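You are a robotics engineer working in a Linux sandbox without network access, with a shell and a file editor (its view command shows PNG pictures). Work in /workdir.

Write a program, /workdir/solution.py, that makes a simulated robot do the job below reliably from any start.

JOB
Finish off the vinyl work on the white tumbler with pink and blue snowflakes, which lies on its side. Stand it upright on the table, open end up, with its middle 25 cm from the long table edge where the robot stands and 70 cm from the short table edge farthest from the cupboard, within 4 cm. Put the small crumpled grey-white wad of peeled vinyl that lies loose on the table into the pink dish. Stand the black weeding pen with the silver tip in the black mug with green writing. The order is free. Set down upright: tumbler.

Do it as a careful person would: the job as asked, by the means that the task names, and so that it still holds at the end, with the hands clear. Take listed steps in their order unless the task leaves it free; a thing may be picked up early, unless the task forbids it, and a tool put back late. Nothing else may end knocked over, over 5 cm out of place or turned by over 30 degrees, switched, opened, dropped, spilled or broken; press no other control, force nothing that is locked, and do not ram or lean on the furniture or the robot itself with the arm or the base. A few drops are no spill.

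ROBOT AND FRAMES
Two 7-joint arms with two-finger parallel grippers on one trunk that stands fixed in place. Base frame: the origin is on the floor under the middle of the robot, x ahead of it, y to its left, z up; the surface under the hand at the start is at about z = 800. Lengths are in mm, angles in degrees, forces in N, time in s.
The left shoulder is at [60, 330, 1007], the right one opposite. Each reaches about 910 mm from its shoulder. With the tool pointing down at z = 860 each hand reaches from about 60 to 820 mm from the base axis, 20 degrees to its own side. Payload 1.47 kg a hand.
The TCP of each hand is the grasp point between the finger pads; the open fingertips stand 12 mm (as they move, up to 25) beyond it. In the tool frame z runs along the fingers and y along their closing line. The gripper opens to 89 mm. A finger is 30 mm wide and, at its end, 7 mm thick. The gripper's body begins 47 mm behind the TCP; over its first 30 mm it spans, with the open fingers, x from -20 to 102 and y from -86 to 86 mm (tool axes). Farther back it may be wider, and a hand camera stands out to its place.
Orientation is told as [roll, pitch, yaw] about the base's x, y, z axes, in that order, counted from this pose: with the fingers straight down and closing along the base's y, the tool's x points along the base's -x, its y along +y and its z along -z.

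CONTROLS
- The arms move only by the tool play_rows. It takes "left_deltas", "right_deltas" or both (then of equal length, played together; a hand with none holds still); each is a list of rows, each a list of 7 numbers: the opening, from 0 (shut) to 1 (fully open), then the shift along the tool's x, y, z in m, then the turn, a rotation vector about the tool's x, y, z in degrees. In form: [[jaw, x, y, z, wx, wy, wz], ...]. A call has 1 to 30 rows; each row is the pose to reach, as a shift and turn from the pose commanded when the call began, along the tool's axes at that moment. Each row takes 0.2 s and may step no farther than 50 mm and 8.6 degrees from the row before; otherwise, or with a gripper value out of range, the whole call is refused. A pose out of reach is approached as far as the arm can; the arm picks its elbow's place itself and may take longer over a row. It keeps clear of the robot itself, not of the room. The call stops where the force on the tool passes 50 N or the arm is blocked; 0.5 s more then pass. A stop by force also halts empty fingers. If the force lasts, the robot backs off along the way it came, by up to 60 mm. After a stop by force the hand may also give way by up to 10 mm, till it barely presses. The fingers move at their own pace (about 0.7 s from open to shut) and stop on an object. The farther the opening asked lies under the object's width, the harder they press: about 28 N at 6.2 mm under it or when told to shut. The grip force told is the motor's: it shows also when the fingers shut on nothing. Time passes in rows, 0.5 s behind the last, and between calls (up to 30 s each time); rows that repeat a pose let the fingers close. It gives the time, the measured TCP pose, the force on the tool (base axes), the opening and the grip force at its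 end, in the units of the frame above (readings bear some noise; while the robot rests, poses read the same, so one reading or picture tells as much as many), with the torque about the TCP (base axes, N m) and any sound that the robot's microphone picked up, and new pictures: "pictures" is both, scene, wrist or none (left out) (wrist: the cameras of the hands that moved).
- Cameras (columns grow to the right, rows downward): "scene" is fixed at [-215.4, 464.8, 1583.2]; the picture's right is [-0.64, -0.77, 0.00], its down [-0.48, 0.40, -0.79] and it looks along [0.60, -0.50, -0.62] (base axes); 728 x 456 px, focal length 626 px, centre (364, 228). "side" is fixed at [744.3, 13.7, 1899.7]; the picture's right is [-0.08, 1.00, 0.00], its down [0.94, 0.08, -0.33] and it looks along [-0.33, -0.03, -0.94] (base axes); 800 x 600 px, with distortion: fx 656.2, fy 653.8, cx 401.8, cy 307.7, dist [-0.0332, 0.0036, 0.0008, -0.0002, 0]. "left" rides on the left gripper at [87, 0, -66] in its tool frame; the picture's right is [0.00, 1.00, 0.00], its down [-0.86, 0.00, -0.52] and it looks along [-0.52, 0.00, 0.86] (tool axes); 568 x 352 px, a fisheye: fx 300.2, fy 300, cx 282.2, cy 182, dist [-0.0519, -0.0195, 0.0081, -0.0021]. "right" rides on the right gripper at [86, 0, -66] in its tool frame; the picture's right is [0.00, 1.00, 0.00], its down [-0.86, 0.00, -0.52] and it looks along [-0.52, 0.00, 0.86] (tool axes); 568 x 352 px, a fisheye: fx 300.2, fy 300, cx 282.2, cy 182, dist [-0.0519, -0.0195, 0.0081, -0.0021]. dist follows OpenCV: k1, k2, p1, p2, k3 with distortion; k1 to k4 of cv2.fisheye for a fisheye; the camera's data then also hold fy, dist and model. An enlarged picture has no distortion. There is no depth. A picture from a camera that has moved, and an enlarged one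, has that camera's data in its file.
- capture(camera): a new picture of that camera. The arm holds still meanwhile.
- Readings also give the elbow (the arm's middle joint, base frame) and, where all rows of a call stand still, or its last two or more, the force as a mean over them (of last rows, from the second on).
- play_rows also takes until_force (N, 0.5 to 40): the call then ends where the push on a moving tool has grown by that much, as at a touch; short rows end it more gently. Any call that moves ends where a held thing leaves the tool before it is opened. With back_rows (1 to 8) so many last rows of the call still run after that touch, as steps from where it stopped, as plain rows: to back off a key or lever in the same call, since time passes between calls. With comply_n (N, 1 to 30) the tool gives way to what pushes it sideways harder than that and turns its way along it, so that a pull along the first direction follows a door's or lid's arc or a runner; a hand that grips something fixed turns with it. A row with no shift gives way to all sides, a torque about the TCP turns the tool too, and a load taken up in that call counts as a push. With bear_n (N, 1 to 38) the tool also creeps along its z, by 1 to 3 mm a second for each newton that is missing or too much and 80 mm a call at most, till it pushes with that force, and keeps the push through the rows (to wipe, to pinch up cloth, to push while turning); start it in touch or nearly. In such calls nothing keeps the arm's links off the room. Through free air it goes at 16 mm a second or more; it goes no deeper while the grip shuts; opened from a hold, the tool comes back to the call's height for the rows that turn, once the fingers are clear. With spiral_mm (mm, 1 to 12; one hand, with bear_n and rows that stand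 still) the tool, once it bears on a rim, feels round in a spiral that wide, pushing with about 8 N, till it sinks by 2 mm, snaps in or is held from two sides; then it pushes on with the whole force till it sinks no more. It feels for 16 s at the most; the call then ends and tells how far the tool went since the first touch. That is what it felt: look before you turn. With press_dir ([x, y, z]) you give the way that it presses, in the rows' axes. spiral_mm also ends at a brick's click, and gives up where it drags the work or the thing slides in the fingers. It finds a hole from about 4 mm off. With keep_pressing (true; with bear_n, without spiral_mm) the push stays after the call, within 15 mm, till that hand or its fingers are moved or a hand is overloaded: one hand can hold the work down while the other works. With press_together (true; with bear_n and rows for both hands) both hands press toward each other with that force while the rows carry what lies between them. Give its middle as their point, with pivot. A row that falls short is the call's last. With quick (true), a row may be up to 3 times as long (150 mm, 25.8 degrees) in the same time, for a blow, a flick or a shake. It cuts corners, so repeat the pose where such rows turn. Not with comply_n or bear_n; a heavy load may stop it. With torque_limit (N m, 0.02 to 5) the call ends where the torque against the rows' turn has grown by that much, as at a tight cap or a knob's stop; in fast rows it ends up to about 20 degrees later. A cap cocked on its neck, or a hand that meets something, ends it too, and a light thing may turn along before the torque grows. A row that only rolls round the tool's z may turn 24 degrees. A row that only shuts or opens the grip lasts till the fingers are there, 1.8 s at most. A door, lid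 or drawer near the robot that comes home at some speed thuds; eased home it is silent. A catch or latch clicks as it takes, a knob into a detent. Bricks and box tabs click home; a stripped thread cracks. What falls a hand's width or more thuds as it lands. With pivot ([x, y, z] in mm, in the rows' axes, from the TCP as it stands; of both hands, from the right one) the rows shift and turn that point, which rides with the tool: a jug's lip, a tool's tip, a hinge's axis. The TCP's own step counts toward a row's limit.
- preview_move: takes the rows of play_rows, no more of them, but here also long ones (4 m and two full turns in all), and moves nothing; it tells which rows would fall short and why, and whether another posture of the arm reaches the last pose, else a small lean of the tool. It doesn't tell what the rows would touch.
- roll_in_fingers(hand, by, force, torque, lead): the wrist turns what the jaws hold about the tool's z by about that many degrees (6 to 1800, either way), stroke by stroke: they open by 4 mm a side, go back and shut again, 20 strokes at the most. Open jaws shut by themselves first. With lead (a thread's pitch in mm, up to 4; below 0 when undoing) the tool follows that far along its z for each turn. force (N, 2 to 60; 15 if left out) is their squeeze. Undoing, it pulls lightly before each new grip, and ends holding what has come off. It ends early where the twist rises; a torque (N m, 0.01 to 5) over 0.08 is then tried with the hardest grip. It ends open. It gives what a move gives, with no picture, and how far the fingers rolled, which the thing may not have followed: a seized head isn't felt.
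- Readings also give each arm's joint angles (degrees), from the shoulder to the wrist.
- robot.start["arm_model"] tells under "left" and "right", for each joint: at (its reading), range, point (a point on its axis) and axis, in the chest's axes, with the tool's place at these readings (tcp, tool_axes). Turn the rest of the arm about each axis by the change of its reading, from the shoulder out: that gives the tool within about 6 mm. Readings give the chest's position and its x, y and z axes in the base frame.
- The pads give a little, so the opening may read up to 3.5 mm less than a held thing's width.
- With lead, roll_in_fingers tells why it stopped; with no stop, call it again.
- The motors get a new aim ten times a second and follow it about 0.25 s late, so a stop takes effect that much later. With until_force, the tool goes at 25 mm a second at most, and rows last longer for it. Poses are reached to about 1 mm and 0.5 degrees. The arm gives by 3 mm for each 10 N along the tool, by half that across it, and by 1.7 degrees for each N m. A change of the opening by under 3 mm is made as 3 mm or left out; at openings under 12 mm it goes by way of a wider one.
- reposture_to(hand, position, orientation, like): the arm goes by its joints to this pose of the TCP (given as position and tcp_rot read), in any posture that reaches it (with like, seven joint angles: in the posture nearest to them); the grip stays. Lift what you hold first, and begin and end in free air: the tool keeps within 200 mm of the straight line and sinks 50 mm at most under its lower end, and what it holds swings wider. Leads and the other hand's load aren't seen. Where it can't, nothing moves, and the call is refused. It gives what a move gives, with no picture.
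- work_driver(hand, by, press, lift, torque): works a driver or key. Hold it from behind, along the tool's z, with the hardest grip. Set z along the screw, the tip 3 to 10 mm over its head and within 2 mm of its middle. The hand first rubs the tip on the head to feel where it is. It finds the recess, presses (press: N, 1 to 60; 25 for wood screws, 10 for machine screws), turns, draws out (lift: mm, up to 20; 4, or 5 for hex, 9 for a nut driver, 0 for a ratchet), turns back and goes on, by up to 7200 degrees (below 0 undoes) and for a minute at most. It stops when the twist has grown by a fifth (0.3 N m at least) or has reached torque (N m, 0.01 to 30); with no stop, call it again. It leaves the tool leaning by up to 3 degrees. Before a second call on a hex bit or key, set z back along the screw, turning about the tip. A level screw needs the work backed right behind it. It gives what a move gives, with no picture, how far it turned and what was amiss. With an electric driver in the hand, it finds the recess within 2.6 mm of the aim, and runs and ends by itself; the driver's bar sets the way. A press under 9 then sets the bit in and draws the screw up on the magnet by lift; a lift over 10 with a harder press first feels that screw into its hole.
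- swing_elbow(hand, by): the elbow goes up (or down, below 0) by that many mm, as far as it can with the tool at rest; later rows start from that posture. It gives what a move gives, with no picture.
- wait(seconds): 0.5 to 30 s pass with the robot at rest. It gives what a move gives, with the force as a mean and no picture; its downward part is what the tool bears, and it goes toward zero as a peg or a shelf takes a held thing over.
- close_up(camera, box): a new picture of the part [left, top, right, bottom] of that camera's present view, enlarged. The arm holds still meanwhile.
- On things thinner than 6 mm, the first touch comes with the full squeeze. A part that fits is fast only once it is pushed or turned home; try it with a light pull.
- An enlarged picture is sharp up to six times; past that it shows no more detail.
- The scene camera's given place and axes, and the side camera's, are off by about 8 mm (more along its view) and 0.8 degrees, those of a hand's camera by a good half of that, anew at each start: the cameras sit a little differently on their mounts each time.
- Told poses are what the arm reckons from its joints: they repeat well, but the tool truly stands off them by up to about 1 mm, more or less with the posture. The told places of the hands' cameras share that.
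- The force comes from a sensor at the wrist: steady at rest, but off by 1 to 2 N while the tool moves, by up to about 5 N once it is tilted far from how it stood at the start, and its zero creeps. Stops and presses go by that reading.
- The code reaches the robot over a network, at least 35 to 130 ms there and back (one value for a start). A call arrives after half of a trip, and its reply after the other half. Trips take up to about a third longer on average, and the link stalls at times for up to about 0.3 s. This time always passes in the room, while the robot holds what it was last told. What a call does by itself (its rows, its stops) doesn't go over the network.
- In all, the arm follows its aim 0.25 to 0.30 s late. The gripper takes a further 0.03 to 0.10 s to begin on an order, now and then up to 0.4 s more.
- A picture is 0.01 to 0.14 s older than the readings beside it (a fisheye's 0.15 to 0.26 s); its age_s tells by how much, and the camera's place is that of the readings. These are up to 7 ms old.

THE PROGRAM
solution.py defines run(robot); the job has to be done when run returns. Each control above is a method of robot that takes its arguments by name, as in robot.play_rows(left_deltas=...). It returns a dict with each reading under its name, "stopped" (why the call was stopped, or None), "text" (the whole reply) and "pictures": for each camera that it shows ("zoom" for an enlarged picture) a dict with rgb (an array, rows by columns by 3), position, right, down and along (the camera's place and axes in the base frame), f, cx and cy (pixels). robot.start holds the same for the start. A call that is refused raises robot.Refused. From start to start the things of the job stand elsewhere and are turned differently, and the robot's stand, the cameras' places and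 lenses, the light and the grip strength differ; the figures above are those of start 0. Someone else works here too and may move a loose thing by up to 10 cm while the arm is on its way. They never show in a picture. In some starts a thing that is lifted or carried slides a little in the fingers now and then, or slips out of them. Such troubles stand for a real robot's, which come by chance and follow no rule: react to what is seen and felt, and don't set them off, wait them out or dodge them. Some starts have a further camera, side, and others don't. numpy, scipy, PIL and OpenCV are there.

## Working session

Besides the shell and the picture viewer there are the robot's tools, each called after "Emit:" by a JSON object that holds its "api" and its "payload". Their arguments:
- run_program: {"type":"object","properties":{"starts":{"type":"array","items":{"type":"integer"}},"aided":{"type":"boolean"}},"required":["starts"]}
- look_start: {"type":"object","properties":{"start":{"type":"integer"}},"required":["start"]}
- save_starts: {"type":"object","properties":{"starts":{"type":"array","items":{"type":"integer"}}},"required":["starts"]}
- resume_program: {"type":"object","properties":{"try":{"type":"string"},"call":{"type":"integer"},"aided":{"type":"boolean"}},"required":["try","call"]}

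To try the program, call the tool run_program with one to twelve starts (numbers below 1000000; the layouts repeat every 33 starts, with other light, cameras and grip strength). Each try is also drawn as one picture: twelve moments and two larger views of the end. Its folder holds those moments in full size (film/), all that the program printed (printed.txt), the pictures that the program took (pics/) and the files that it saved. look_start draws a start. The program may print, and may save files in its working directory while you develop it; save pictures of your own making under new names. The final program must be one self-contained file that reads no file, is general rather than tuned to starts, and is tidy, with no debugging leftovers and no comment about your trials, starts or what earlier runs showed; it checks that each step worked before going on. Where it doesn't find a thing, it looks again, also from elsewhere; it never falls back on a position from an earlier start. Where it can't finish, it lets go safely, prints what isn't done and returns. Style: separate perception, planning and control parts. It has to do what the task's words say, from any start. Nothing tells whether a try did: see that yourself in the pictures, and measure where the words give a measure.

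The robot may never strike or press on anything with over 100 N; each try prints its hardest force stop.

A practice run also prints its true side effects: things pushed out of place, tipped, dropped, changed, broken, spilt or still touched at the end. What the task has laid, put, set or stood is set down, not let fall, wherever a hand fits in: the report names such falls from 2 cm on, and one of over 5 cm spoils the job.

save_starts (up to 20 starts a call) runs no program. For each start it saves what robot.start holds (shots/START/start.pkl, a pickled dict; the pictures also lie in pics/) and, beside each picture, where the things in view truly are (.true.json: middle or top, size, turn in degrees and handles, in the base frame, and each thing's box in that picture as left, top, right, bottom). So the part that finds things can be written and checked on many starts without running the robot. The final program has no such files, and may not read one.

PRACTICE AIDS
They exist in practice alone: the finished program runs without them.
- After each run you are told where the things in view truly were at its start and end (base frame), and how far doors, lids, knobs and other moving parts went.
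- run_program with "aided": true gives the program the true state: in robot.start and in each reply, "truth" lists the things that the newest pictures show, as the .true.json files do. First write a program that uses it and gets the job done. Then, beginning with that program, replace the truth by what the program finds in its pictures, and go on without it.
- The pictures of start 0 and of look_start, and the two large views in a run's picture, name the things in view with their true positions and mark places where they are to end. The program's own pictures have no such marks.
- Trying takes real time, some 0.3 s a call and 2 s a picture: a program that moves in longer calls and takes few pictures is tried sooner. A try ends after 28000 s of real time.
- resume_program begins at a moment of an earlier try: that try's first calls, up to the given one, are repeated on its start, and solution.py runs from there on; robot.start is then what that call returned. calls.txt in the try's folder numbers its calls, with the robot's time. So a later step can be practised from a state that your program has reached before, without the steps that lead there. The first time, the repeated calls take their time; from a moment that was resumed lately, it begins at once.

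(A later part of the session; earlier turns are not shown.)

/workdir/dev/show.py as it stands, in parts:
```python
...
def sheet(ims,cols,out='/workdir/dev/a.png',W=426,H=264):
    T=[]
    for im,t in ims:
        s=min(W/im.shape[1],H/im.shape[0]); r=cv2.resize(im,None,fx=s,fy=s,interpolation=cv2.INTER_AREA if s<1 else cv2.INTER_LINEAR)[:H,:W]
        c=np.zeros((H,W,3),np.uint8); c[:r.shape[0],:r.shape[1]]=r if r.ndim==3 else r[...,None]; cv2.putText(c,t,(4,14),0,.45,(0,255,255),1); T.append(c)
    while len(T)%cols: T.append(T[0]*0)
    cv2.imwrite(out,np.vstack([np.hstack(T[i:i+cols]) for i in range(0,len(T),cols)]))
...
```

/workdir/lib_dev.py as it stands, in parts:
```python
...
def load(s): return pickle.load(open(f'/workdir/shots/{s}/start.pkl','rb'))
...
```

Emit:
{"api": "run_program", "payload": {"starts": [23,27,30,74,5,12], "aided": true}}

```text
start 23: the program ran to its end; ended at 359 s after 255 calls; force stops 0; side effects: none; picture: runs/046_start23/film.png
truly, at the start (base frame, mm): snowflake tumbler middle [638.0, 163.0, 837.0], turned -112.0 degrees; craft table top [630.0, 150.0, 800.0], turned -90.0 degrees; vinyl wad middle [498.0, 139.0, 806.0], turned -122.0 degrees; scrap dish middle [504.0, -113.0, 815.0], turned 23.0 degrees; weeding pen middle [248.0, 9.0, 807.0], turned -90.0 degrees; steel mug middle [259.0, -162.0, 844.0], turned 143.0 degrees; vinyl overhang middle [542.0, 201.0, 836.0], its own corners [[538.0, 202.0, 800.0], [538.0, 202.0, 800.0], [546.0, 199.0, 800.0], [546.0, 199.0, 800.0]], 39% lying open; vinyl wad middle [517.0, -107.0, 811.0], turned 23.0 degrees; long vinyl strip middle [603.0, 149.0, 812.0], its own corners [[644.0, 120.0, 826.0], [550.0, 185.0, 802.0], [554.0, 189.0, 801.0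], [645.0, 121.0, 821.0]], 100% lying open; tumbler cradle middle [545.0, -270.0, 821.0], turned -90.0 degrees; size label middle [695.0, -312.0, 950.0], turned 0.0 degrees
truly, at the end (base frame, mm): snowflake tumbler middle [441.0, 265.0, 905.0], turned 10.0 degrees; craft table top [630.0, 150.0, 800.0], turned -90.0 degrees; vinyl wad middle [488.0, -122.0, 809.0], turned -42.0 degrees; scrap dish middle [504.0, -113.0, 815.0], turned 23.0 degrees; weeding pen middle [270.0, -195.0, 876.0], turned -111.0 degrees; steel mug middle [259.0, -162.0, 844.0], turned 143.0 degrees; epoxy cup middle [485.0, 650.0, 831.0], turned -90.0 degrees; resin ball middle [502.0, 479.0, 823.0], turned -90.0 degrees; microfibre cloth middle [543.0, -608.0, 803.0], its own corners [[466.0, -533.0, 803.0], [470.0, -680.0, 805.0], [617.0, -680.0, 804.0], [613.0, -533.0, 803.0]], 100% lying open; eye bolt middle [550.0, 484.0, 808.0], turned 100.0 degrees; paint brush middle [545.0, -480.0, 804.0], turned -2.0 degrees; vinyl squeegee middle [490.0, -401.0, 805.0], turned -82.0 degrees; epoxy brush middle [465.0, 840.0, 804.0], turned -87.0 degrees; heat gun switch middle [639.0, 735.0, 857.0], turned to -12.0 degrees (shut -12.0, open 12.0); resin ball middle [620.0, 473.0, 826.0], turned -90.0 degrees; heat gun middle [613.0, 735.0, 827.0], turned -90.0 degrees
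truly, parts that move: weeding pen button slides from 0 (shut) to 5 (open) mm: -0 at the start, -0 to -0 on the way, -0 at the end; UV lamp key slides from 0 (shut) to 2 (open) mm: -0 at the start, -0 to -0 on the way, -0 at the end; heat gun switch turns from -12 (shut) to 12 (open) degrees: -12 at the start, -12 to -12 on the way, -12 at the end; kitchen scale tare button slides from 0 (shut) to 2 (open) mm: -0 at the start, -0 to -0 on the way, -0 at the end
Setback: the wad slipped out of the fingers
Done: put the wad of vinyl into the pink dish
Done: stand the weeding pen in the black mug
Done: stand the tumbler upright at its place

start 27: the program ran to its end; ended at 364 s after 258 calls; force stops 0; side effects: none; picture: runs/046_start27/film.png
truly, at the start (base frame, mm): snowflake tumbler middle [688.0, 163.0, 837.0], turned -111.0 degrees; vinyl wad middle [296.0, -60.0, 806.0], turned -163.0 degrees; scrap dish middle [425.0, 115.0, 815.0], turned -67.0 degrees; weeding pen middle [298.0, 9.0, 807.0], turned -90.0 degrees; steel mug middle [422.0, -235.0, 844.0], turned -59.0 degrees; vinyl wad middle [431.0, 102.0, 811.0], turned -67.0 degrees; vinyl overhang middle [592.0, 201.0, 836.0], its own corners [[587.0, 202.0, 800.0], [587.0, 202.0, 800.0], [596.0, 199.0, 800.0], [596.0, 199.0, 800.0]], 39% lying open; tumbler cradle middle [595.0, -270.0, 821.0], turned -90.0 degrees
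truly, at the end (base frame, mm): snowflake tumbler middle [481.0, 301.0, 905.0], turned -20.0 degrees; craft table top [680.0, 150.0, 800.0], turned -90.0 degrees; vinyl wad middle [416.0, 128.0, 810.0], turned -153.0 degrees; scrap dish middle [425.0, 115.0, 815.0], turned -67.0 degrees; weeding pen middle [458.0, -249.0, 876.0], turned -110.0 degrees; steel mug middle [424.0, -237.0, 844.0], turned -59.0 degrees; epoxy cup middle [535.0, 650.0, 831.0], turned -90.0 degrees; resin ball middle [552.0, 479.0, 823.0], turned -90.0 degrees; weeding pen button middle [468.0, -258.0, 942.0], slid to -0.0 (shut 0.0, open 5.0); long vinyl strip middle [512.0, 319.0, 880.0], its own corners [[517.0, 299.0, 927.0], [504.0, 337.0, 818.0], [500.0, 339.0, 820.0], [517.0, 304.0, 929.0]], 25% lying open; microfibre cloth middle [593.0, -607.0, 803.0], its own corners [[516.0, -533.0, 803.0], [520.0, -680.0, 805.0], [667.0, -680.0, 804.0], [663.0, -533.0, 803.0]], 100% lying open; eye bolt middle [600.0, 484.0, 808.0], turned 100.0 degrees; paint brush middle [595.0, -480.0, 804.0], turned -2.0 degrees; vinyl squeegee middle [540.0, -401.0, 805.0], turned -82.0 degrees; epoxy brush middle [515.0, 840.0, 804.0], turned -87.0 degrees
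truly, parts that move: weeding pen button slides from 0 (shut) to 5 (open) mm: -0 at the start, -0 to -0 on the way, -0 at the end; UV lamp key slides from 0 (shut) to 2 (open) mm: -0 at the start, -0 to -0 on the way, -0 at the end; heat gun switch turns from -12 (shut) to 12 (open) degrees: -12 at the start, -12 to -12 on the way, -12 at the end; kitchen scale tare button slides from 0 (shut) to 2 (open) mm: -0 at the start, -0 to -0 on the way, -0 at the end; UV lamp tray slides from 0 (shut) to 85 (open) mm: 0 at the start, 0 to 0 on the way, 0 at the end
Setback: the tumbler slipped out of the fingers
Done: put the wad of vinyl into the pink dish
Done: stand the weeding pen in the black mug
Done: stand the tumbler upright at its place

start 30: the program ran to its end; ended at 449 s after 315 calls; force stops 0; side effects: none; picture: runs/046_start30/film.png
truly, at the start (base frame, mm): snowflake tumbler middle [638.0, 13.0, 837.0], turned -112.0 degrees; craft table top [630.0, 0.0, 800.0], turned -90.0 degrees; vinyl wad middle [335.0, 35.0, 806.0], turned 157.0 degrees; scrap dish middle [400.0, -99.0, 815.0], turned 34.0 degrees; weeding pen middle [248.0, -141.0, 807.0], turned -90.0 degrees; steel mug middle [382.0, -265.0, 844.0], turned -71.0 degrees; vinyl overhang middle [542.0, 51.0, 836.0], its own corners [[537.0, 52.0, 800.0], [538.0, 52.0, 800.0], [546.0, 49.0, 800.0], [546.0, 49.0, 800.0]], 39% lying open; weeding pen button middle [315.0, -140.0, 806.0], slid to -0.0 (shut 0.0, open 5.0); vinyl wad middle [412.0, -91.0, 811.0], turned 34.0 degrees; resin ball middle [502.0, 329.0, 823.0], turned -90.0 degrees; eye bolt middle [550.0, 334.0, 808.0], turned 100.0 degrees; resin ball middle [620.0, 323.0, 826.0], turned -90.0 degrees
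truly, at the end (base frame, mm): snowflake tumbler middle [431.0, 152.0, 903.0], turned -25.0 degrees; craft table top [630.0, 0.0, 800.0], turned -90.0 degrees; vinyl wad middle [388.0, -107.0, 810.0], turned 84.0 degrees; scrap dish middle [400.0, -99.0, 815.0], turned 34.0 degrees; weeding pen middle [424.0, -279.0, 876.0], turned -87.0 degrees; steel mug middle [385.0, -267.0, 844.0], turned -71.0 degrees; epoxy cup middle [485.0, 500.0, 831.0], turned -90.0 degrees; epoxy brush middle [465.0, 690.0, 804.0], turned -87.0 degrees; vinyl squeegee middle [490.0, -551.0, 805.0], turned -82.0 degrees; weeding pen button middle [435.0, -284.0, 942.0], slid to -0.0 (shut 0.0, open 5.0); paint brush middle [545.0, -630.0, 804.0], turned -2.0 degrees; heat gun switch middle [639.0, 585.0, 857.0], turned to -12.0 degrees (shut -12.0, open 12.0); heat gun middle [613.0, 585.0, 827.0], turned -90.0 degrees; tumbler cradle middle [545.0, -420.0, 821.0], turned -90.0 degrees; microfibre cloth middle [543.0, -758.0, 803.0], its own corners [[466.0, -683.0, 803.0], [470.0, -830.0, 805.0], [616.0, -830.0, 804.0], [613.0, -683.0, 803.0]], 100% lying open; size label middle [695.0, -462.0, 950.0], turned 0.0 degrees
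truly, parts that move: weeding pen button slides from 0 (shut) to 5 (open) mm: -0 at the start, -0 to -0 on the way, -0 at the end; heat gun switch turns from -12 (shut) to 12 (open) degrees: -12 at the start, -12 to -12 on the way, -12 at the end; turner arbor turns from 0 (shut) to 360 (open) degrees: 0 at the start, 0 to 0 on the way, 0 at the end; UV lamp key slides from 0 (shut) to 2 (open) mm: -0 at the start, -0 to -0 on the way, -0 at the end
Setback: the fingers did not close on the wad
Setback: the tumbler slipped out of the fingers
Done: put the wad of vinyl into the pink dish
Done: stand the weeding pen in the black mug
Done: stand the tumbler upright at its place

start 74: the program ran to its end; ended at 427 s after 297 calls; force stops 1, the hardest at 50 N; side effects: none; picture: runs/046_start74/film.png
truly, at the start (base frame, mm): snowflake tumbler middle [688.0, 113.0, 837.0], turned -112.0 degrees; craft table top [680.0, 100.0, 800.0], turned -90.0 degrees; vinyl wad middle [246.0, 270.0, 806.0], turned 12.0 degrees; scrap dish middle [454.0, 28.0, 815.0], turned 69.0 degrees; weeding pen middle [298.0, -41.0, 807.0], turned -90.0 degrees; steel mug middle [368.0, -222.0, 844.0], turned 132.0 degrees; vinyl wad middle [459.0, 42.0, 811.0], turned 69.0 degrees; vinyl overhang middle [592.0, 151.0, 836.0], its own corners [[587.0, 152.0, 800.0], [588.0, 152.0, 800.0], [596.0, 149.0, 800.0], [596.0, 149.0, 800.0]], 39% lying open
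truly, at the end (base frame, mm): snowflake tumbler middle [483.0, 250.0, 903.0], turned -30.0 degrees; craft table top [680.0, 100.0, 800.0], turned -90.0 degrees; vinyl wad middle [446.0, 13.0, 810.0], turned -66.0 degrees; scrap dish middle [454.0, 28.0, 815.0], turned 69.0 degrees; weeding pen middle [385.0, -253.0, 875.0], turned -5.0 degrees; steel mug middle [370.0, -224.0, 844.0], turned 134.0 degrees; epoxy cup middle [535.0, 600.0, 831.0], turned -90.0 degrees; weeding pen button middle [396.0, -255.0, 941.0], slid to -0.0 (shut 0.0, open 5.0); resin ball middle [552.0, 429.0, 823.0], turned -90.0 degrees; vinyl squeegee middle [540.0, -451.0, 805.0], turned -82.0 degrees; epoxy brush middle [515.0, 790.0, 804.0], turned -87.0 degrees; paint brush middle [595.0, -530.0, 804.0], turned -2.0 degrees; microfibre cloth middle [593.0, -658.0, 803.0], its own corners [[516.0, -583.0, 803.0], [520.0, -730.0, 805.0], [667.0, -730.0, 804.0], [663.0, -583.0, 803.0]], 100% lying open; eye bolt middle [600.0, 434.0, 808.0], turned 100.0 degrees
truly, parts that move: heat gun switch turns from -12 (shut) to 12 (open) degrees: -12 at the start, -12 to -12 on the way, -12 at the end; weeding pen button slides from 0 (shut) to 5 (open) mm: -0 at the start, -0 to -0 on the way, -0 at the end; kitchen scale tare button slides from 0 (shut) to 2 (open) mm: -0 at the start, -0 to -0 on the way, -0 at the end
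Setback: the wad began to roll between the fingers
Setback: the fingers did not close on the pen
Done: put the wad of vinyl into the pink dish
Done: stand the weeding pen in the black mug
Done: stand the tumbler upright at its place

start 5: the program ran to its end; ended at 468 s after 328 calls; force stops 0; side effects: none; picture: runs/046_start5/film.png
truly, at the start (base frame, mm): snowflake tumbler middle [638.0, 113.0, 837.0], turned -112.0 degrees; craft table top [630.0, 100.0, 800.0], turned -90.0 degrees; vinyl wad middle [320.0, 2.0, 806.0], turned -48.0 degrees; scrap dish middle [574.0, -67.0, 815.0], turned -46.0 degrees; weeding pen middle [248.0, -41.0, 807.0], turned -90.0 degrees; steel mug middle [321.0, -244.0, 844.0], turned 69.0 degrees; vinyl overhang middle [542.0, 151.0, 836.0], its own corners [[537.0, 152.0, 800.0], [538.0, 152.0, 800.0], [546.0, 149.0, 800.0], [546.0, 149.0, 800.0]], 39% lying open; tumbler cradle middle [545.0, -320.0, 821.0], turned -90.0 degrees; vinyl wad middle [585.0, -77.0, 811.0], turned -46.0 degrees
truly, at the end (base frame, mm): snowflake tumbler middle [434.0, 253.0, 903.0], turned -30.0 degrees; craft table top [630.0, 100.0, 800.0], turned -90.0 degrees; vinyl wad middle [562.0, -62.0, 810.0], turned 20.0 degrees; scrap dish middle [574.0, -67.0, 815.0], turned -46.0 degrees; weeding pen middle [334.0, -258.0, 875.0], turned 16.0 degrees; steel mug middle [323.0, -246.0, 844.0], turned 72.0 degrees; epoxy cup middle [485.0, 600.0, 831.0], turned -90.0 degrees; weeding pen button middle [344.0, -263.0, 941.0], slid to -0.0 (shut 0.0, open 5.0); paint brush middle [545.0, -530.0, 804.0], turned -2.0 degrees; resin ball middle [502.0, 429.0, 823.0], turned -90.0 degrees; microfibre cloth middle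 [543.0, -658.0, 803.0], its own corners [[466.0, -583.0, 803.0], [470.0, -730.0, 805.0], [617.0, -730.0, 804.0], [613.0, -583.0, 803.0]], 100% lying open; vinyl squeegee middle [490.0, -451.0, 805.0], turned -82.0 degrees; epoxy brush middle [465.0, 790.0, 804.0], turned -87.0 degrees; heat gun switch middle [639.0, 685.0, 857.0], turned to -12.0 degrees (shut -12.0, open 12.0); eye bolt middle [550.0, 434.0, 808.0], turned 100.0 degrees; heat gun middle [613.0, 685.0, 827.0], turned -90.0 degrees
truly, parts that move: UV lamp key slides from 0 (shut) to 2 (open) mm: -0 at the start, -0 to -0 on the way, -0 at the end; heat gun switch turns from -12 (shut) to 12 (open) degrees: -12 at the start, -12 to -12 on the way, -12 at the end; weeding pen button slides from 0 (shut) to 5 (open) mm: -0 at the start, -0 to -0 on the way, -0 at the end; kitchen scale tare button slides from 0 (shut) to 2 (open) mm: -0 at the start, -0 to -0 on the way, -0 at the end
Setback: the wad began to roll between the fingers
Setback: the fingers did not close on the pen
Setback: the tumbler slipped out of the fingers
Done: put the wad of vinyl into the pink dish
Done: stand the weeding pen in the black mug
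Done: stand the tumbler upright at its place

start 12: the program ran to its end; ended at 311 s after 218 calls; force stops 0; side effects: none; picture: runs/046_start12/film.png
truly, at the start (base frame, mm): snowflake tumbler middle [638.0, 113.0, 837.0], turned -111.0 degrees; craft table top [630.0, 100.0, 800.0], turned -90.0 degrees; vinyl wad middle [399.0, 61.0, 806.0], turned 115.0 degrees; scrap dish middle [508.0, -186.0, 815.0], turned 9.0 degrees; weeding pen middle [248.0, -41.0, 807.0], turned -90.0 degrees; steel mug middle [323.0, -191.0, 844.0], turned 1.0 degrees; vinyl overhang middle [542.0, 151.0, 836.0], its own corners [[537.0, 152.0, 800.0], [537.0, 152.0, 800.0], [546.0, 149.0, 800.0], [546.0, 149.0, 800.0]], 39% lying open; weeding pen button middle [315.0, -40.0, 806.0], slid to -0.0 (shut 0.0, open 5.0); vinyl wad middle [523.0, -183.0, 811.0], turned 9.0 degrees; resin ball middle [502.0, 429.0, 823.0], turned -90.0 degrees
truly, at the end (base frame, mm): snowflake tumbler middle [429.0, 249.0, 903.0], turned 18.0 degrees; craft table top [630.0, 100.0, 800.0], turned -90.0 degrees; vinyl wad middle [488.0, -186.0, 810.0], turned 57.0 degrees; scrap dish middle [507.0, -185.0, 815.0], turned 8.0 degrees; weeding pen middle [343.0, -198.0, 876.0], turned -108.0 degrees; steel mug middle [324.0, -192.0, 844.0], turned 0.0 degrees; epoxy cup middle [485.0, 600.0, 831.0], turned -90.0 degrees; resin ball middle [502.0, 429.0, 823.0], turned -90.0 degrees; paint brush middle [545.0, -530.0, 804.0], turned -2.0 degrees; microfibre cloth middle [543.0, -657.0, 803.0], its own corners [[466.0, -583.0, 803.0], [470.0, -730.0, 805.0], [617.0, -730.0, 804.0], [613.0, -583.0, 803.0]], 100% lying open; vinyl squeegee middle [490.0, -451.0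, 805.0], turned -82.0 degrees; epoxy brush middle [465.0, 790.0, 804.0], turned -87.0 degrees; heat gun switch middle [639.0, 685.0, 857.0], turned to -12.0 degrees (shut -12.0, open 12.0); eye bolt middle [550.0, 434.0, 808.0], turned 100.0 degrees; long vinyl strip middle [444.0, 282.0, 875.0], its own corners [[460.0, 273.0, 924.0], [427.0, 286.0, 813.0], [422.0, 285.0, 815.0], [457.0, 278.0, 925.0]], 30% lying open; heat gun middle [613.0, 685.0, 827.0], turned -90.0 degrees
truly, parts that move: weeding pen button slides from 0 (shut) to 5 (open) mm: -0 at the start, -0 to -0 on the way, -0 at the end; UV lamp key slides from 0 (shut) to 2 (open) mm: -0 at the start, -0 to -0 on the way, -0 at the end; heat gun switch turns from -12 (shut) to 12 (open) degrees: -12 at the start, -12 to -12 on the way, -12 at the end; kitchen scale tare button slides from 0 (shut) to 2 (open) mm: -0 at the start, -0 to -0 on the way, -0 at the end; UV lamp tray slides from 0 (shut) to 85 (open) mm: 0 at the start, 0 to 0 on the way, 0 at the end
Done: put the wad of vinyl into the pink dish
Done: stand the weeding pen in the black mug
Done: stand the tumbler upright at its place
```

```bash
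cd /workdir; for s in 23 27; do echo == $s; awk '/===== tumbler/{n=NR} {a[NR]=$0} END{for(i=n;i<=NR;i++)print a[i]}' runs/046_start$s/trace.txt | grep -v sweep | cut -c1-190 | sed -E 's/ pen\[[^]]*\][-0-9\/]*//; s/ mug\[[^]]*\][-0-9\/]*//' | awk '/carry_to_place/{p=1} p' | head -48; done
```

```text
== 23
carry_to_place -> Put P[431.3 295.3 910.3] x105 z105 t85 o88.8  30.1s
VIEW 48 left put_tumbler bler[435,279,907]9/13 wad[488,-122,809]-42/124 dish[504,-113,815]23/0
slide_by_print -> None  
slide_by_mouth -> None  
tumbler_in_hand -> Rod[-7.9  0.   5.5] b0 z-0.09  
  # 237 332.6 play l 3 [431.1, 294.4, 944.8] F [0.7, 0.2, -0.2] w 73.1 26.8 stopped in row 2 (left hand): the force on the tool changed by as much as was asked; the c
     IN tumbler [-38.   -0.2 -12.8] tilt 13 z 799.0
lower_to_touch left P[431.3 295.3 910.3] x105 z105 t85 -> 34.5  6.6s
  # 238 335.8 play l 13 [430.9, 294.9, 945.2] F [0.6, 0.2, 0.0] w 73.1 26.5 
     IN tumbler [-38.4   0.2 -12.3] tilt 13 z 799.0
  # 239 336.6 play l 1 [431.0, 294.9, 944.3] F [0.8, 0.1, -0.1] w 73.1 27.3 
     IN tumbler [-38.5   0.1 -12.2] tilt 13 z 799.0
  # 240 337.8 play l 3 [431.1, 294.8, 944.4] F [0.6, -0.3, 0.4] w 76.6 0.1 
  # 241 339.0 play l 3 [431.1, 294.7, 944.4] F [0.7, -0.1, -0.2] w 80.1 0.0 
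  # 242 340.4 play l 3 [431.1, 294.6, 944.4] F [0.7, -0.1, -0.2] w 88.9 0.1 
  # 243 343.8 play l 14 [452.5, 213.1, 1062.0] F [0.9, 0.2, -0.5] w 88.9 0.0 
  # 245 345.9 play l 7 [336.8, 302.7, 1150.2] F [0.7, 0.2, 0.0] w 88.9 0.2 
  # 246 349.4 repo l 0 [464.7, 297.4, 1152.8] F [0.5, 0.3, 0.0] w 88.9 0.2 
  # 248 351.5 play l 7 [389.5, 302.7, 1153.4] F [0.4, 0.1, 0.2] w 88.9 0.0 
VIEW 49 left check/tumbler/is_in_place bler[441,265,905]10/4 wad[488,-122,809]-42/124 dish[504,-113,815]23/0
VIEW 50 left check/tumbler/is_in_place/zoom
find_standing_tumbler -> Rod[440. 272. 902.] b0 z1.00  
is_in_place tumbler -> True  8.2s
  # 252 353.8 play l 7 [466.5, 296.3, 1153.2] F [0.6, 0.4, 0.2] w 88.9 0.1 
  # 253 356.3 repo l 0 [340.6, 599.8, 1139.6] F [0.5, 0.1, 0.1] w 88.9 0.2 
  # 255 359.0 play l 6 [339.0, 600.0, 1140.4] F [0.3, 0.2, -0.1] w 88.9 0.2 
real 473.93127822875977
== 27
carry_to_place -> Put P[478.3 293.2 910.6] x75 z75 t85 o88.8  32.5s
VIEW 48 left put_tumbler bler[479,300,926]-20/4 wad[416,128,810]-153/0 dish[425,115,815]-67/0 wad[431,102,811]-67/0
slide_by_print -> None  
slide_by_mouth -> None  
tumbler_in_hand -> Rod[-7.2  0.   5.8] b0 z-0.09  
  # 229 323.2 play l 2 [478.8, 293.4, 924.6] F [3.0, -0.4, -5.1] w 73.6 26.8 
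     IN tumbler [-13.8   0.2   9.2] tilt 4 z 805.0
  # 230 325.8 play l 28 [478.7, 293.4, 917.6] F [3.2, 0.2, -2.4] w 73.6 27.5 stopped in row 10 (left hand): the force on the tool changed by as much as was asked; the 
     IN tumbler [-11.9   0.2   9. ] tilt 4 z 800.0
lower_to_touch left P[478.3 293.2 910.6] x75 z75 t85 -> 7.04  16.8s
  # 231 329.1 play l 13 [478.3, 293.8, 918.6] F [2.6, -0.3, -5.3] w 73.6 27.5 
     IN tumbler [-12.9  -0.3   8.6] tilt 4 z 800.0
  # 232 329.9 play l 1 [478.4, 293.8, 917.8] F [2.8, -0.1, -2.4] w 73.6 28.1 
     IN tumbler [-12.1   0.6   8.7] tilt 4 z 800.0
  # 233 331.1 play l 3 [478.5, 293.5, 916.6] F [2.8, -0.2, -2.4] w 77.2 0.1 
  # 234 332.4 play l 3 [478.5, 293.5, 916.6] F [2.9, -0.4, -2.5] w 81.2 0.1 
  # 235 333.8 play l 3 [478.5, 293.6, 916.6] F [3.0, -0.4, -2.5] w 88.8 0.0 
  # 236 337.3 play l 14 [456.4, 212.2, 1035.1] F [2.8, -0.4, -3.0] w 88.8 0.0 
  # 238 339.2 play l 5 [417.6, 251.8, 1150.8] F [3.0, -0.4, -2.4] w 88.8 0.1 
  # 239 343.3 repo l 0 [465.0, 300.1, 1154.3] F [0.2, -1.3, -1.8] w 88.8 0.0 
  # 241 345.4 play l 7 [438.2, 300.5, 1153.6] F [0.5, -1.4, -1.9] w 88.8 0.0 
VIEW 49 left check/tumbler/is_in_place bler[481,301,905]-20/4 wad[416,128,810]-153/0 dish[425,115,815]-67/0 wad[431,102,811]-67/0
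VIEW 50 left check/tumbler/is_in_place/zoom
find_standing_tumbler -> Rod[477.6 294.1 902.9] b0 z1.00  
is_in_place tumbler -> True  8.4s
  # 245 348.0 play l 7 [467.3, 298.3, 1154.1] F [-0.1, -1.4, -1.2] w 88.8 0.0 
  # 246 349.8 repo l 0 [339.4, 600.8, 1139.8] F [0.3, -0.7, -0.7] w 88.8 0.1 
  # 248 351.7 play l 6 [341.1, 599.8, 1140.7] F [0.4, -0.5, -0.8] w 88.8 0.1 
  # 250 355.2 play r 13 [413.6, -260.4, 1057.3] F [-0.4, 0.4, -0.1] w 88.8 0.0 
VIEW 51 right check/pen/is_in_place bler[481,301,905]-20/4 wad[416,128,810]-153/0 dish[425,115,815]-67/0 wad[431,102,811]-67/0
VIEW 52 right check/pen/is_in_place/zoom
mug_is_unmoved -> True  
pen_is_in_mug -> True  
is_in_place pen -> True  9.7s
  # 254 359.0 play r 9 [428.0, 73.0, 1000.0] F [-0.3, 0.5, -0.2] w 88.8 0.0 
VIEW 53 right check/wad/is_in_place/look_into_dish/dish/examine bler[481,301,905]-20/4 wad[416,128,810]-153/0 dish[425,115,815]-67/0 wad[431,
VIEW 54 right check/wad/is_in_place/look_into_dish/dish/examine/zoom
find_dish -> [426.9 114.2 800.4]  
dish_contents -> (([432.9 101.7 810.4]) ([417.4 128.2 810.4]))  
is_in_place wad -> True  4.4s
  # 258 363.8 play r 18 [339.8, -601.8, 1140.8] F [-0.1, 0.2, 0.2] w 88.8 0.0 
real 509.212931394577
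```

View /workdir/runs/046_start23/film.png

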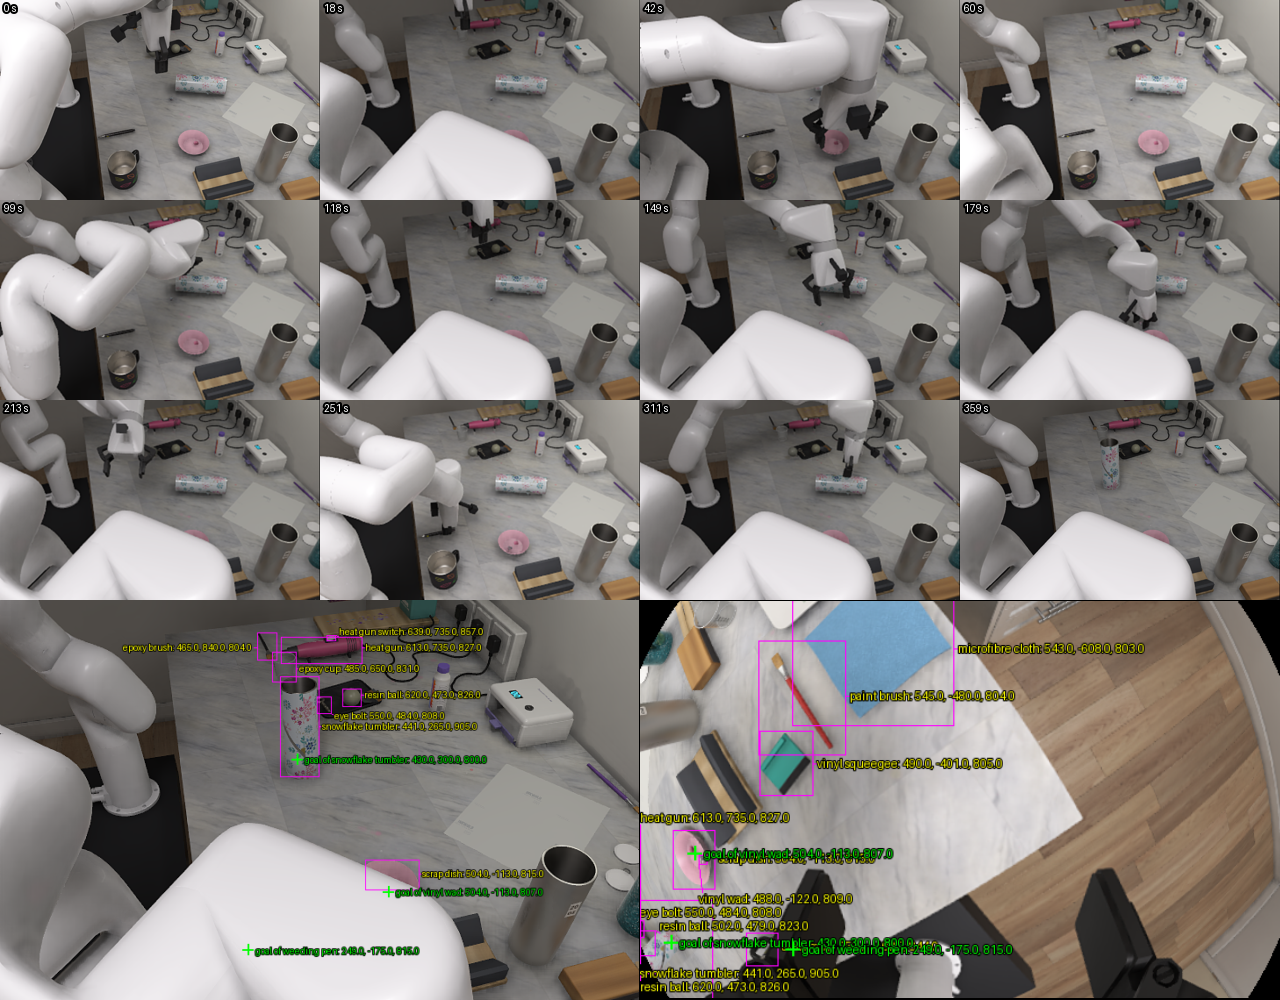

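```bash
cd /workdir; grep -h -E 'slide_by|put_tumbler' runs/0[2-4]*/trace.txt | grep -c put_tumbler; for f in runs/0[2-4]*/trace.txt; do awk -v f=$f '/IN tumbler/{last=$0} /VIEW.*put_tumbler/{v=$2; l=last} /^slide_by_print/{p=$0; m=""} /^slide_by_mouth/{m=$0} /^tumbler_in_hand/{ print f, "v" v, l, "|", p, m}' $f; done | sed -E 's/runs\///; s/\/trace.txt//; s/ +/ /g; s/slide_by_//g; s/IN tumbler //' | awk '{print}' | grep -E 'mouth|tilt ([2-9]|[1-9][0-9])' | cut -c1-150; cat lib_dev.py | head -60; cat dev/show.py
```

```text
39
021_start49 v62 [-25.9 -0.4 8.5] tilt 3 z 825.0 | print -> [ 3. -5.2 0.8] (0.891 [ 3. -5.2 0.8]) 
038_start27 v39 [-13.1 -0.5 7.7] tilt 4 z 823.0 | print -> [ 3. -1.5 -0.8] 
038_start30 v39 [-6.3 -0.3 8.9] tilt 7 z 829.0 | print -> None mouth -> None 
046_start23 v48 [-39.5 0.2 -12. ] tilt 13 z 799.0 | print -> None mouth -> None 
046_start27 v48 [-14.4 -0.3 8.6] tilt 4 z 821.0 | print -> None mouth -> None 
046_start30 v59 [-13.2 0.1 8.2] tilt 2 z 823.0 | print -> [ 1.5 -5.2 0.8] 
import pickle, json, glob, os, numpy as np
def load(s): return pickle.load(open(f'/workdir/shots/{s}/start.pkl','rb'))
def truth(s):
    T={}
    for f in glob.glob(f'/workdir/shots/{s}/pics/*.true.json'):
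        for t in json.load(open(f))['things']:
            k=(t['name'],tuple(t.get('centre',t.get('top',[]))))
            T[k]=t
    return list(T.values())
import pickle,cv2,numpy as np,sys,re
def sheet(ims,cols,out='/workdir/dev/a.png',W=426,H=264):
    T=[]
    for im,t in ims:
        s=min(W/im.shape[1],H/im.shape[0]); r=cv2.resize(im,None,fx=s,fy=s,interpolation=cv2.INTER_AREA if s<1 else cv2.INTER_LINEAR)[:H,:W]
        c=np.zeros((H,W,3),np.uint8); c[:r.shape[0],:r.shape[1]]=r if r.ndim==3 else r[...,None]; cv2.putText(c,t,(4,14),0,.45,(0,255,255),1); T.append(c)
    while len(T)%cols: T.append(T[0]*0)
    cv2.imwrite(out,np.vstack([np.hstack(T[i:i+cols]) for i in range(0,len(T),cols)]))
if __name__=='__main__':
    ims=[]
    for d in sys.argv[3:]:
        for e in pickle.load(open(d+'/log.pkl','rb')):
            if re.fullmatch(sys.argv[1],e['tag']): ims.append((e['pic']['rgb'][...,::-1].copy(),d.split('start')[-1]+' '+e['cam'][0]+' '+e['tag']))
    sheet(ims,int(sys.argv[2]))
```

```bash
cd /workdir; python3 - <<'EOF'
import sys; sys.path.insert(0,'dev')
from show import *
ims=[]
for d,v in (('046_start23',48),('046_start27',48),('038_start30',39),('046_start30',59)):
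    L=pickle.load(open(f'runs/{d}/log.pkl','rb'))
    for k in (v-1,v):
        e=L[k]; ims.append((e['pic']['rgb'][...,::-1].copy(),d+' '+e['tag']))
sheet(ims,2,W=568,H=352)
EOF
cat src/20_view.py | sed -n 1,200p
```

```text
# ---------------------------------------------------------------------------
# Perception: pictures and maps
# ---------------------------------------------------------------------------

def blur(image, sigma):
    return cv2.GaussianBlur(image.astype(np.float32), (0, 0), sigma)


def masked_blur(image, mask, sigma):
    """Local mean of an image over the pixels of a mask."""
    weight = mask.astype(np.float32)
    if image.ndim == 3:
        return blur(image * weight[..., None], sigma) / (blur(weight, sigma)[..., None] + 1e-6)
    return blur(image * weight, sigma) / (blur(weight, sigma) + 1e-6)


def ramp(values, low, high):
    """0 at `low`, 1 at `high` and straight between them."""
    return np.clip((values - low) / (high - low), 0.0, 1.0)


def disc(radius):
    return cv2.getStructuringElement(cv2.MORPH_ELLIPSE, (2 * int(radius) + 1,) * 2)


def best_cell(score):
    return np.array(np.unravel_index(np.argmax(score), score.shape))


class Grid:
    """A level map: rows run along the base's x and columns along its y."""

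    def __init__(self, low, high, step):
        self.low, self.step = np.array(low[:2], float), float(step)
        self.shape = tuple(int(n) + 1 for n in (np.array(high[:2]) - self.low) / step)

    @classmethod
    def around(cls, centre, reach, step):
        return cls(centre[:2] - reach, centre[:2] + reach, step)

    def at_step(self, step):
        return Grid(self.low, self.place(np.subtract(self.shape, 1), 0.0), step)

    def place(self, cells, z):
        level = self.low + self.step * np.asarray(cells, float)
        return np.concatenate([level, np.full(level.shape[:-1] + (1,), z)], -1)

    def cell(self, points):
        return (np.asarray(points)[..., :2] - self.low) / self.step

    def points(self, z):
        return self.place(np.moveaxis(np.indices(self.shape), 0, -1), z)


@dataclass
class Camera:
    """What is learnt about a hand's camera.

    `mount` (shift and turn in the tool's axes) corrects its told place and
    `tint` is the colour that it gives to the grey table.
    """
    side: str
    mount: np.ndarray = field(default_factory=lambda: np.zeros(6))
    tint: np.ndarray = None


class View:
    """A picture of a hand's camera; in `colour` the table is about (1, 1, 1)."""

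    def __init__(self, picture, camera, tool, opening):
        self.camera, self.tool = camera, tool
        self.height, self.width = picture["rgb"].shape[:2]
        self.focal = np.array([picture["f"], picture.get("fy", picture["f"])], float)
        self.middle = np.array([picture["cx"], picture["cy"]], float)
        self.lens = picture["dist"] if picture.get("model") == "fisheye" else None
        told = np.column_stack([picture[name] for name in ("right", "down", "along")])
        self.told = Pose(np.array(picture["position"], float),
                         Rotation.from_matrix(told).as_matrix())
        self.clear = self.clear_pixels(opening)
        self.colour = self.balanced(picture["rgb"].astype(np.float32) + 2.0)

    def frame(self, mount=None):
        mount = self.camera.mount if mount is None else mount
        return Pose(self.told.p + self.tool.axes @ mount[:3],
                    turn_about(self.tool.axes @ mount[3:], 1.0) @ self.told.axes)

    @property
    def position(self):
        return self.frame().p

    def pixels(self, points):
        local = self.frame().to_tool(points)
        if self.lens is None:
            scale = 1.0 / np.maximum(local[..., 2], 1e-3)
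        else:
            radius = np.hypot(local[..., 0], local[..., 1]) + 1e-9
            angle = np.minimum(np.arctan2(radius, local[..., 2]), 1.4)
            scale = angle * np.polyval([*self.lens[::-1], 1.0], angle ** 2) / radius
        return local[..., :2] * scale[..., None] * self.focal + self.middle

    def rays(self, pixels):
        """Directions in the camera's own axes."""
        flat = (np.asarray(pixels, float) - self.middle) / self.focal
        if self.lens is not None:
            angles = np.linspace(0.0, 1.3, 200)
            radius = np.linalg.norm(flat, axis=-1) + 1e-9
            angle = np.interp(radius, angles * np.polyval([*self.lens[::-1], 1.0], angles ** 2),
                              angles)
            flat = flat * (np.tan(angle) / radius)[..., None]
        return np.concatenate([flat, np.ones(flat.shape[:-1] + (1,))], -1)

    def ground(self, rays, z, mount=None):
        """Where rays meet a level plane."""
        frame = self.frame(mount)
        rays = rays @ frame.axes.T
        return frame.p + rays * ((z - frame.p[2]) / np.minimum(rays[..., 2:], -1e-3))

    def behind(self, points, z):
        """The places on a level plane that the points hide."""
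        rays = points - self.position
        return self.position + rays * ((z - self.position[2]) / np.minimum(rays[..., 2:], -1e-3))

    def pixel_size(self, points):
        return np.linalg.norm(points - self.position, axis=-1) / self.focal[0]

    def clear_pixels(self, opening):
        """Marks what is neither the lens's dark rim nor the camera's own fingers."""
        clear = np.ones((self.height, self.width), np.uint8)
        for sign in (1.0, -1.0):
            for box in finger_boxes(opening):
                outline = self.pixels(self.tool.to_base(box * [1.0, sign, 1.0]))
                outline = np.clip(outline, -2e4, 2e4).astype(np.int32)
                cv2.fillConvexPoly(clear, cv2.convexHull(outline), 0)
        if self.lens is not None:
            rows, columns = np.indices(clear.shape)
            clear[np.hypot(columns - self.width / 2, rows - self.height / 2) > 282.0] = 0
        return clear

    def balanced(self, rgb):
        """Divides the picture by its commonest light grey, which is the table's."""
        def common_grey(colours, spread):
            light = lightness(colours)
            usable = (light > 0.5 * np.percentile(light, 85)) & (saturation(colours) < spread)
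            return np.median(colours[usable] if usable.sum() > 20 else colours, axis=0)
        colours = rgb[self.clear > 0][::7] if self.clear.sum() > 500 else rgb.reshape(-1, 3)
        if self.camera.tint is None:
            grey = common_grey(colours, 0.3)
            self.camera.tint = grey / grey.mean()
        return rgb / (self.camera.tint * common_grey(colours / self.camera.tint, 0.1).mean())

    def sample(self, points, image=None):
        """Values of an image (the colour, if none is given) at points, and where they are seen."""
        pixels = self.pixels(points).astype(np.float32)
        shape, flat = pixels.shape[:-1], pixels.reshape(-1, 2)
        padded = np.full((-(-len(flat) // 512) * 512, 2), -9.0, np.float32)
        padded[:len(flat)] = np.clip(flat, -9.0, 9e3)

        def read(source, method, border):
            values = cv2.remap(source, padded.reshape(-1, 512, 2), None, method, borderMode=border)
            return values.reshape(len(padded), -1)[:len(flat)].reshape(shape + source.shape[2:])
        values = read(self.colour if image is None else image, cv2.INTER_LINEAR,
                      cv2.BORDER_REPLICATE)
        return values, read(self.clear, cv2.INTER_NEAREST, cv2.BORDER_CONSTANT) > 0

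    def map(self, grid, z):
        """The colours on a level plane, and where the plane is seen."""
        middle = grid.place(np.array(grid.shape) / 2, z)
        pixels_per_cell = grid.step / self.pixel_size(middle)
        image = blur(self.colour, 0.4 * pixels_per_cell) if pixels_per_cell > 1.5 else self.colour
        return self.sample(grid.points(z), image)


def finger_boxes(opening):
    """Corners of boxes that cover one finger and its links, in the tool's frame."""
    pad, tip = opening / 2, fingertip_reach(opening)
    return [np.array(list(itertools.product(*spans))) for spans in (
        ((-17.0, 17.0), (pad - 2.5, pad + 10.0), (tip - 55.0, tip + 4.0)),
        ((-17.0, 17.0), (pad - 2.5, pad + 16.0), (tip - 55.0, tip - 11.0)),
        ((-15.0, 15.0), (pad - 6.0, pad + 23.0), (tip - 60.0, tip - 36.0)),
        ((-15.0, 15.0), (pad - 14.0, pad + 34.0), (tip - 75.0, tip - 48.0)))]


def lightness(colour):
    return colour.mean(axis=-1)


def redness(colour):
    return np.log(colour[..., 0] / colour[..., 1])


def blueness(colour):
    return np.log(colour[..., 2] / colour[..., 1])


def saturation(colour):
    return np.ptp(np.log(colour), axis=-1)


def darkness(colour):
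    return ramp(lightness(colour), 0.5, 0.3)
```

View /workdir/dev/a.png

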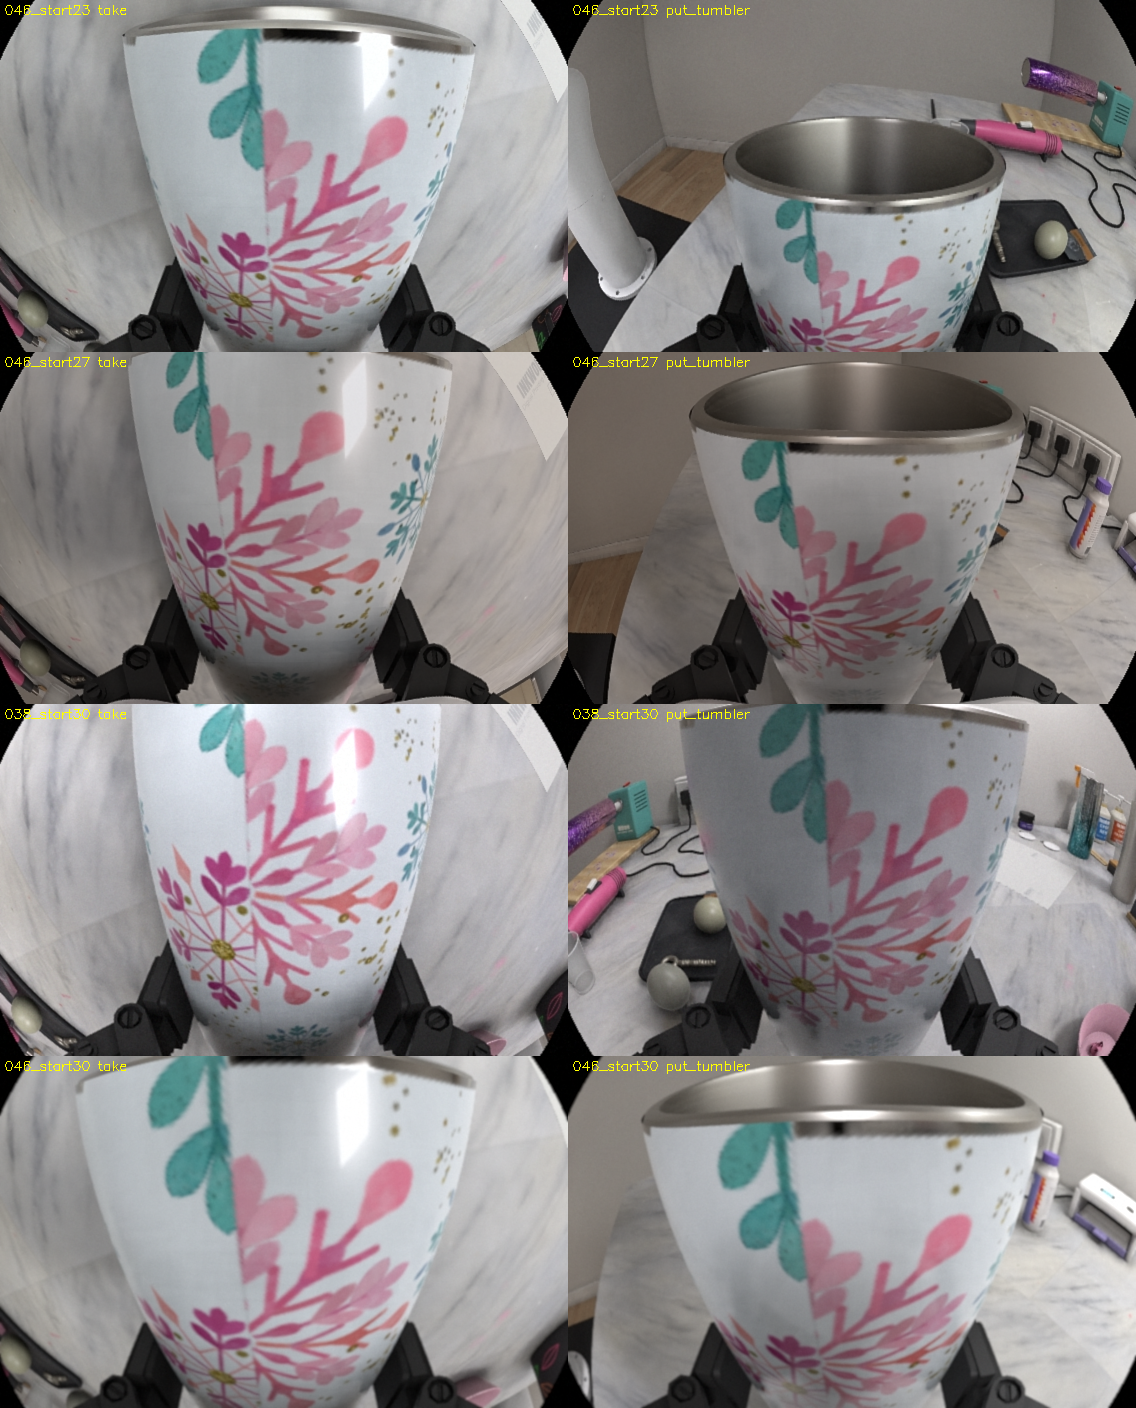

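```bash
cd /workdir; cat src/10_things.py | sed -n 1,90p; grep -n "def is_in_place" -A48 src/50_observe.py; python3 - <<'EOF'
import pickle,glob,collections
c=collections.Counter()
for f in sorted(glob.glob('runs/*/log.pkl')):
    try: L=pickle.load(open(f,'rb'))
    except Exception as e: continue
    for e in L:
        if isinstance(e,dict) and 'tag' in e and ('put_tumbler' in e['tag'] or 'in_hand' in e['tag']): c[(f.split('/')[1][:3],e['tag'],'truth' in e['st'])]+=1
print(c)
L=pickle.load(open('runs/046_start23/log.pkl','rb'))
print([t for t in L[48]['st']['truth'] if t['name']=='snowflake tumbler'])
EOF
```

```text
# ---------------------------------------------------------------------------
# What is known of the table and the things on it
# ---------------------------------------------------------------------------

def hoops(centres, axis, radius):
    """Points on circles of a radius around each of the centres."""
    across = unit(np.cross(axis, [0.1, 0.7, 0.7] if abs(axis[0]) > 0.5 else [1.0, 0.0, 0.0]))
    ring = heading(np.arange(0.0, 360.0, 20.0))[:, :2] @ [across, np.cross(axis, across)]
    return (np.reshape(centres, (-1, 1, 3)) + radius * ring).reshape(-1, 3)


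@dataclass
class Rod:
    """The tumbler or the pen: `axis` runs from the end that is to stand."""
    foot: np.ndarray
    axis: np.ndarray
    length: float
    radius: float

    def at(self, distance):
        return self.foot + np.multiply.outer(distance, self.axis)

    @property
    def centre(self):
        return self.at(self.length / 2)

    @property
    def lowest(self):
        ends = self.at(np.array([0.0, self.length]))
        return ends[:, 2].min() - self.radius * np.hypot(*self.axis[:2])

    @property
    def stands(self):
        return abs(self.axis[2]) > 0.7

    def reversed(self):
        return Rod(self.at(self.length), -self.axis, self.length, self.radius)

    def lying_on(self, table_z):
        """Where it would lie if it fell straight down."""
        axis = heading(bearing(self.axis))
        centre = at_height(self.centre, table_z + self.radius)
        return Rod(centre - self.length / 2 * axis, axis, self.length, self.radius)

    def centred(self):
        """In a tool's frame: as the closing fingers line it up between them."""
        return Rod(self.foot * [1, 0, 1], unit(self.axis * [1, 0, 1]), self.length, self.radius)

    def in_tool(self, pose):
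        return Rod(pose.to_tool(self.foot), self.axis @ pose.axes, self.length, self.radius)

    def in_base(self, pose):
        return Rod(pose.to_base(self.foot), pose.axes @ self.axis, self.length, self.radius)

    def spheres(self):
        count = int(self.length / self.radius) + 1
        centres = self.at(np.linspace(self.radius, self.length - self.radius, count))
        return np.c_[centres, np.full(count, self.radius)]

    def outlines(self):
        margin = 4.0 + 0.35 * self.radius
        ends = self.at(np.array([-margin, self.length + margin]))
        return [hoops(ends, self.axis, self.radius + 4.0)]

    def distance(self, points):
        along = (points - self.foot) @ self.axis
        beside = np.linalg.norm(points - self.at(along), axis=-1) - self.radius
        beyond = np.abs(along - self.length / 2) - self.length / 2
        return np.where((beside < 0) | (beyond < 0), np.maximum(beside, beyond),
                        np.hypot(beside, beyond))


def wall_distance(points, centre, low, high):
    """Distance to a round wall that runs from `low` to `high` (radius, height)."""
    offset = points - centre
    section = np.stack([np.hypot(offset[..., 0], offset[..., 1]), offset[..., 2]], -1) - low
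    span = np.subtract(high, low)
    share = np.clip(section @ span / (span @ span), 0.0, 1.0)
    return np.linalg.norm(section - share[..., None] * span, axis=-1)


@dataclass
class Wad:
    """`flap` is the bearing of the pink flap that sticks out at its foot, if it was seen."""
    centre: np.ndarray
    flap: float = None

    def outlines(self):
        return [hoops(self.centre, UP, WAD_RADIUS + 3.0)]

256:    def is_in_place(self, name):
257-        """Looks whether a thing is where the job wants it."""
258-        scene = self.scene
259-        if name == "wad":
260-            return bool(self.look_into_dish())
261-        if name == "pen":
262-            for _ in range(2):
263-                _, top = self.look_down(scene.mug.centre + MUG_HEIGHT * UP, 270.0, 70.0)
264-                if self.mug_is_unmoved(top):
265-                    return pen_is_in_mug(top, scene.mug)
266-                self.locate("mug")
267-            return False
268-        goal = scene.tumbler_goal()
269-        top, _ = self.look_down(goal + TUMBLER_LENGTH * UP, 250.0, 70.0)
270-        found = find_standing_tumbler([top], Grid.around(goal, 100.0, 2.0), scene)
271-        scene.tumbler = found or scene.tumbler
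272-        return found is not None and level_distance(found.foot, goal) < GOAL_TOLERANCE - 10.0
273-
274-
Counter({('021', 'put_tumbler', True): 12, ('016', 'put_tumbler', True): 8, ('032', 'put_tumbler', True): 8, ('011', 'put_tumbler', True): 7, ('012', 'put_tumbler', True): 6, ('015', 'put_tumbler', True): 6, ('020', 'put_tumbler', True): 6, ('038', 'put_tumbler', True): 6, ('046', 'put_tumbler', True): 6, ('010', 'put_tumbler', True): 1, ('034', 'put_tumbler', True): 1})
[{'name': 'snowflake tumbler', 'centre': [435.0, 279.0, 907.0], 'size': [74.0, 74.0, 205.0], 'yaw': 9.0, 'tilt': 13, 'foot_top_z': [799.0, 1016.0]}]
```

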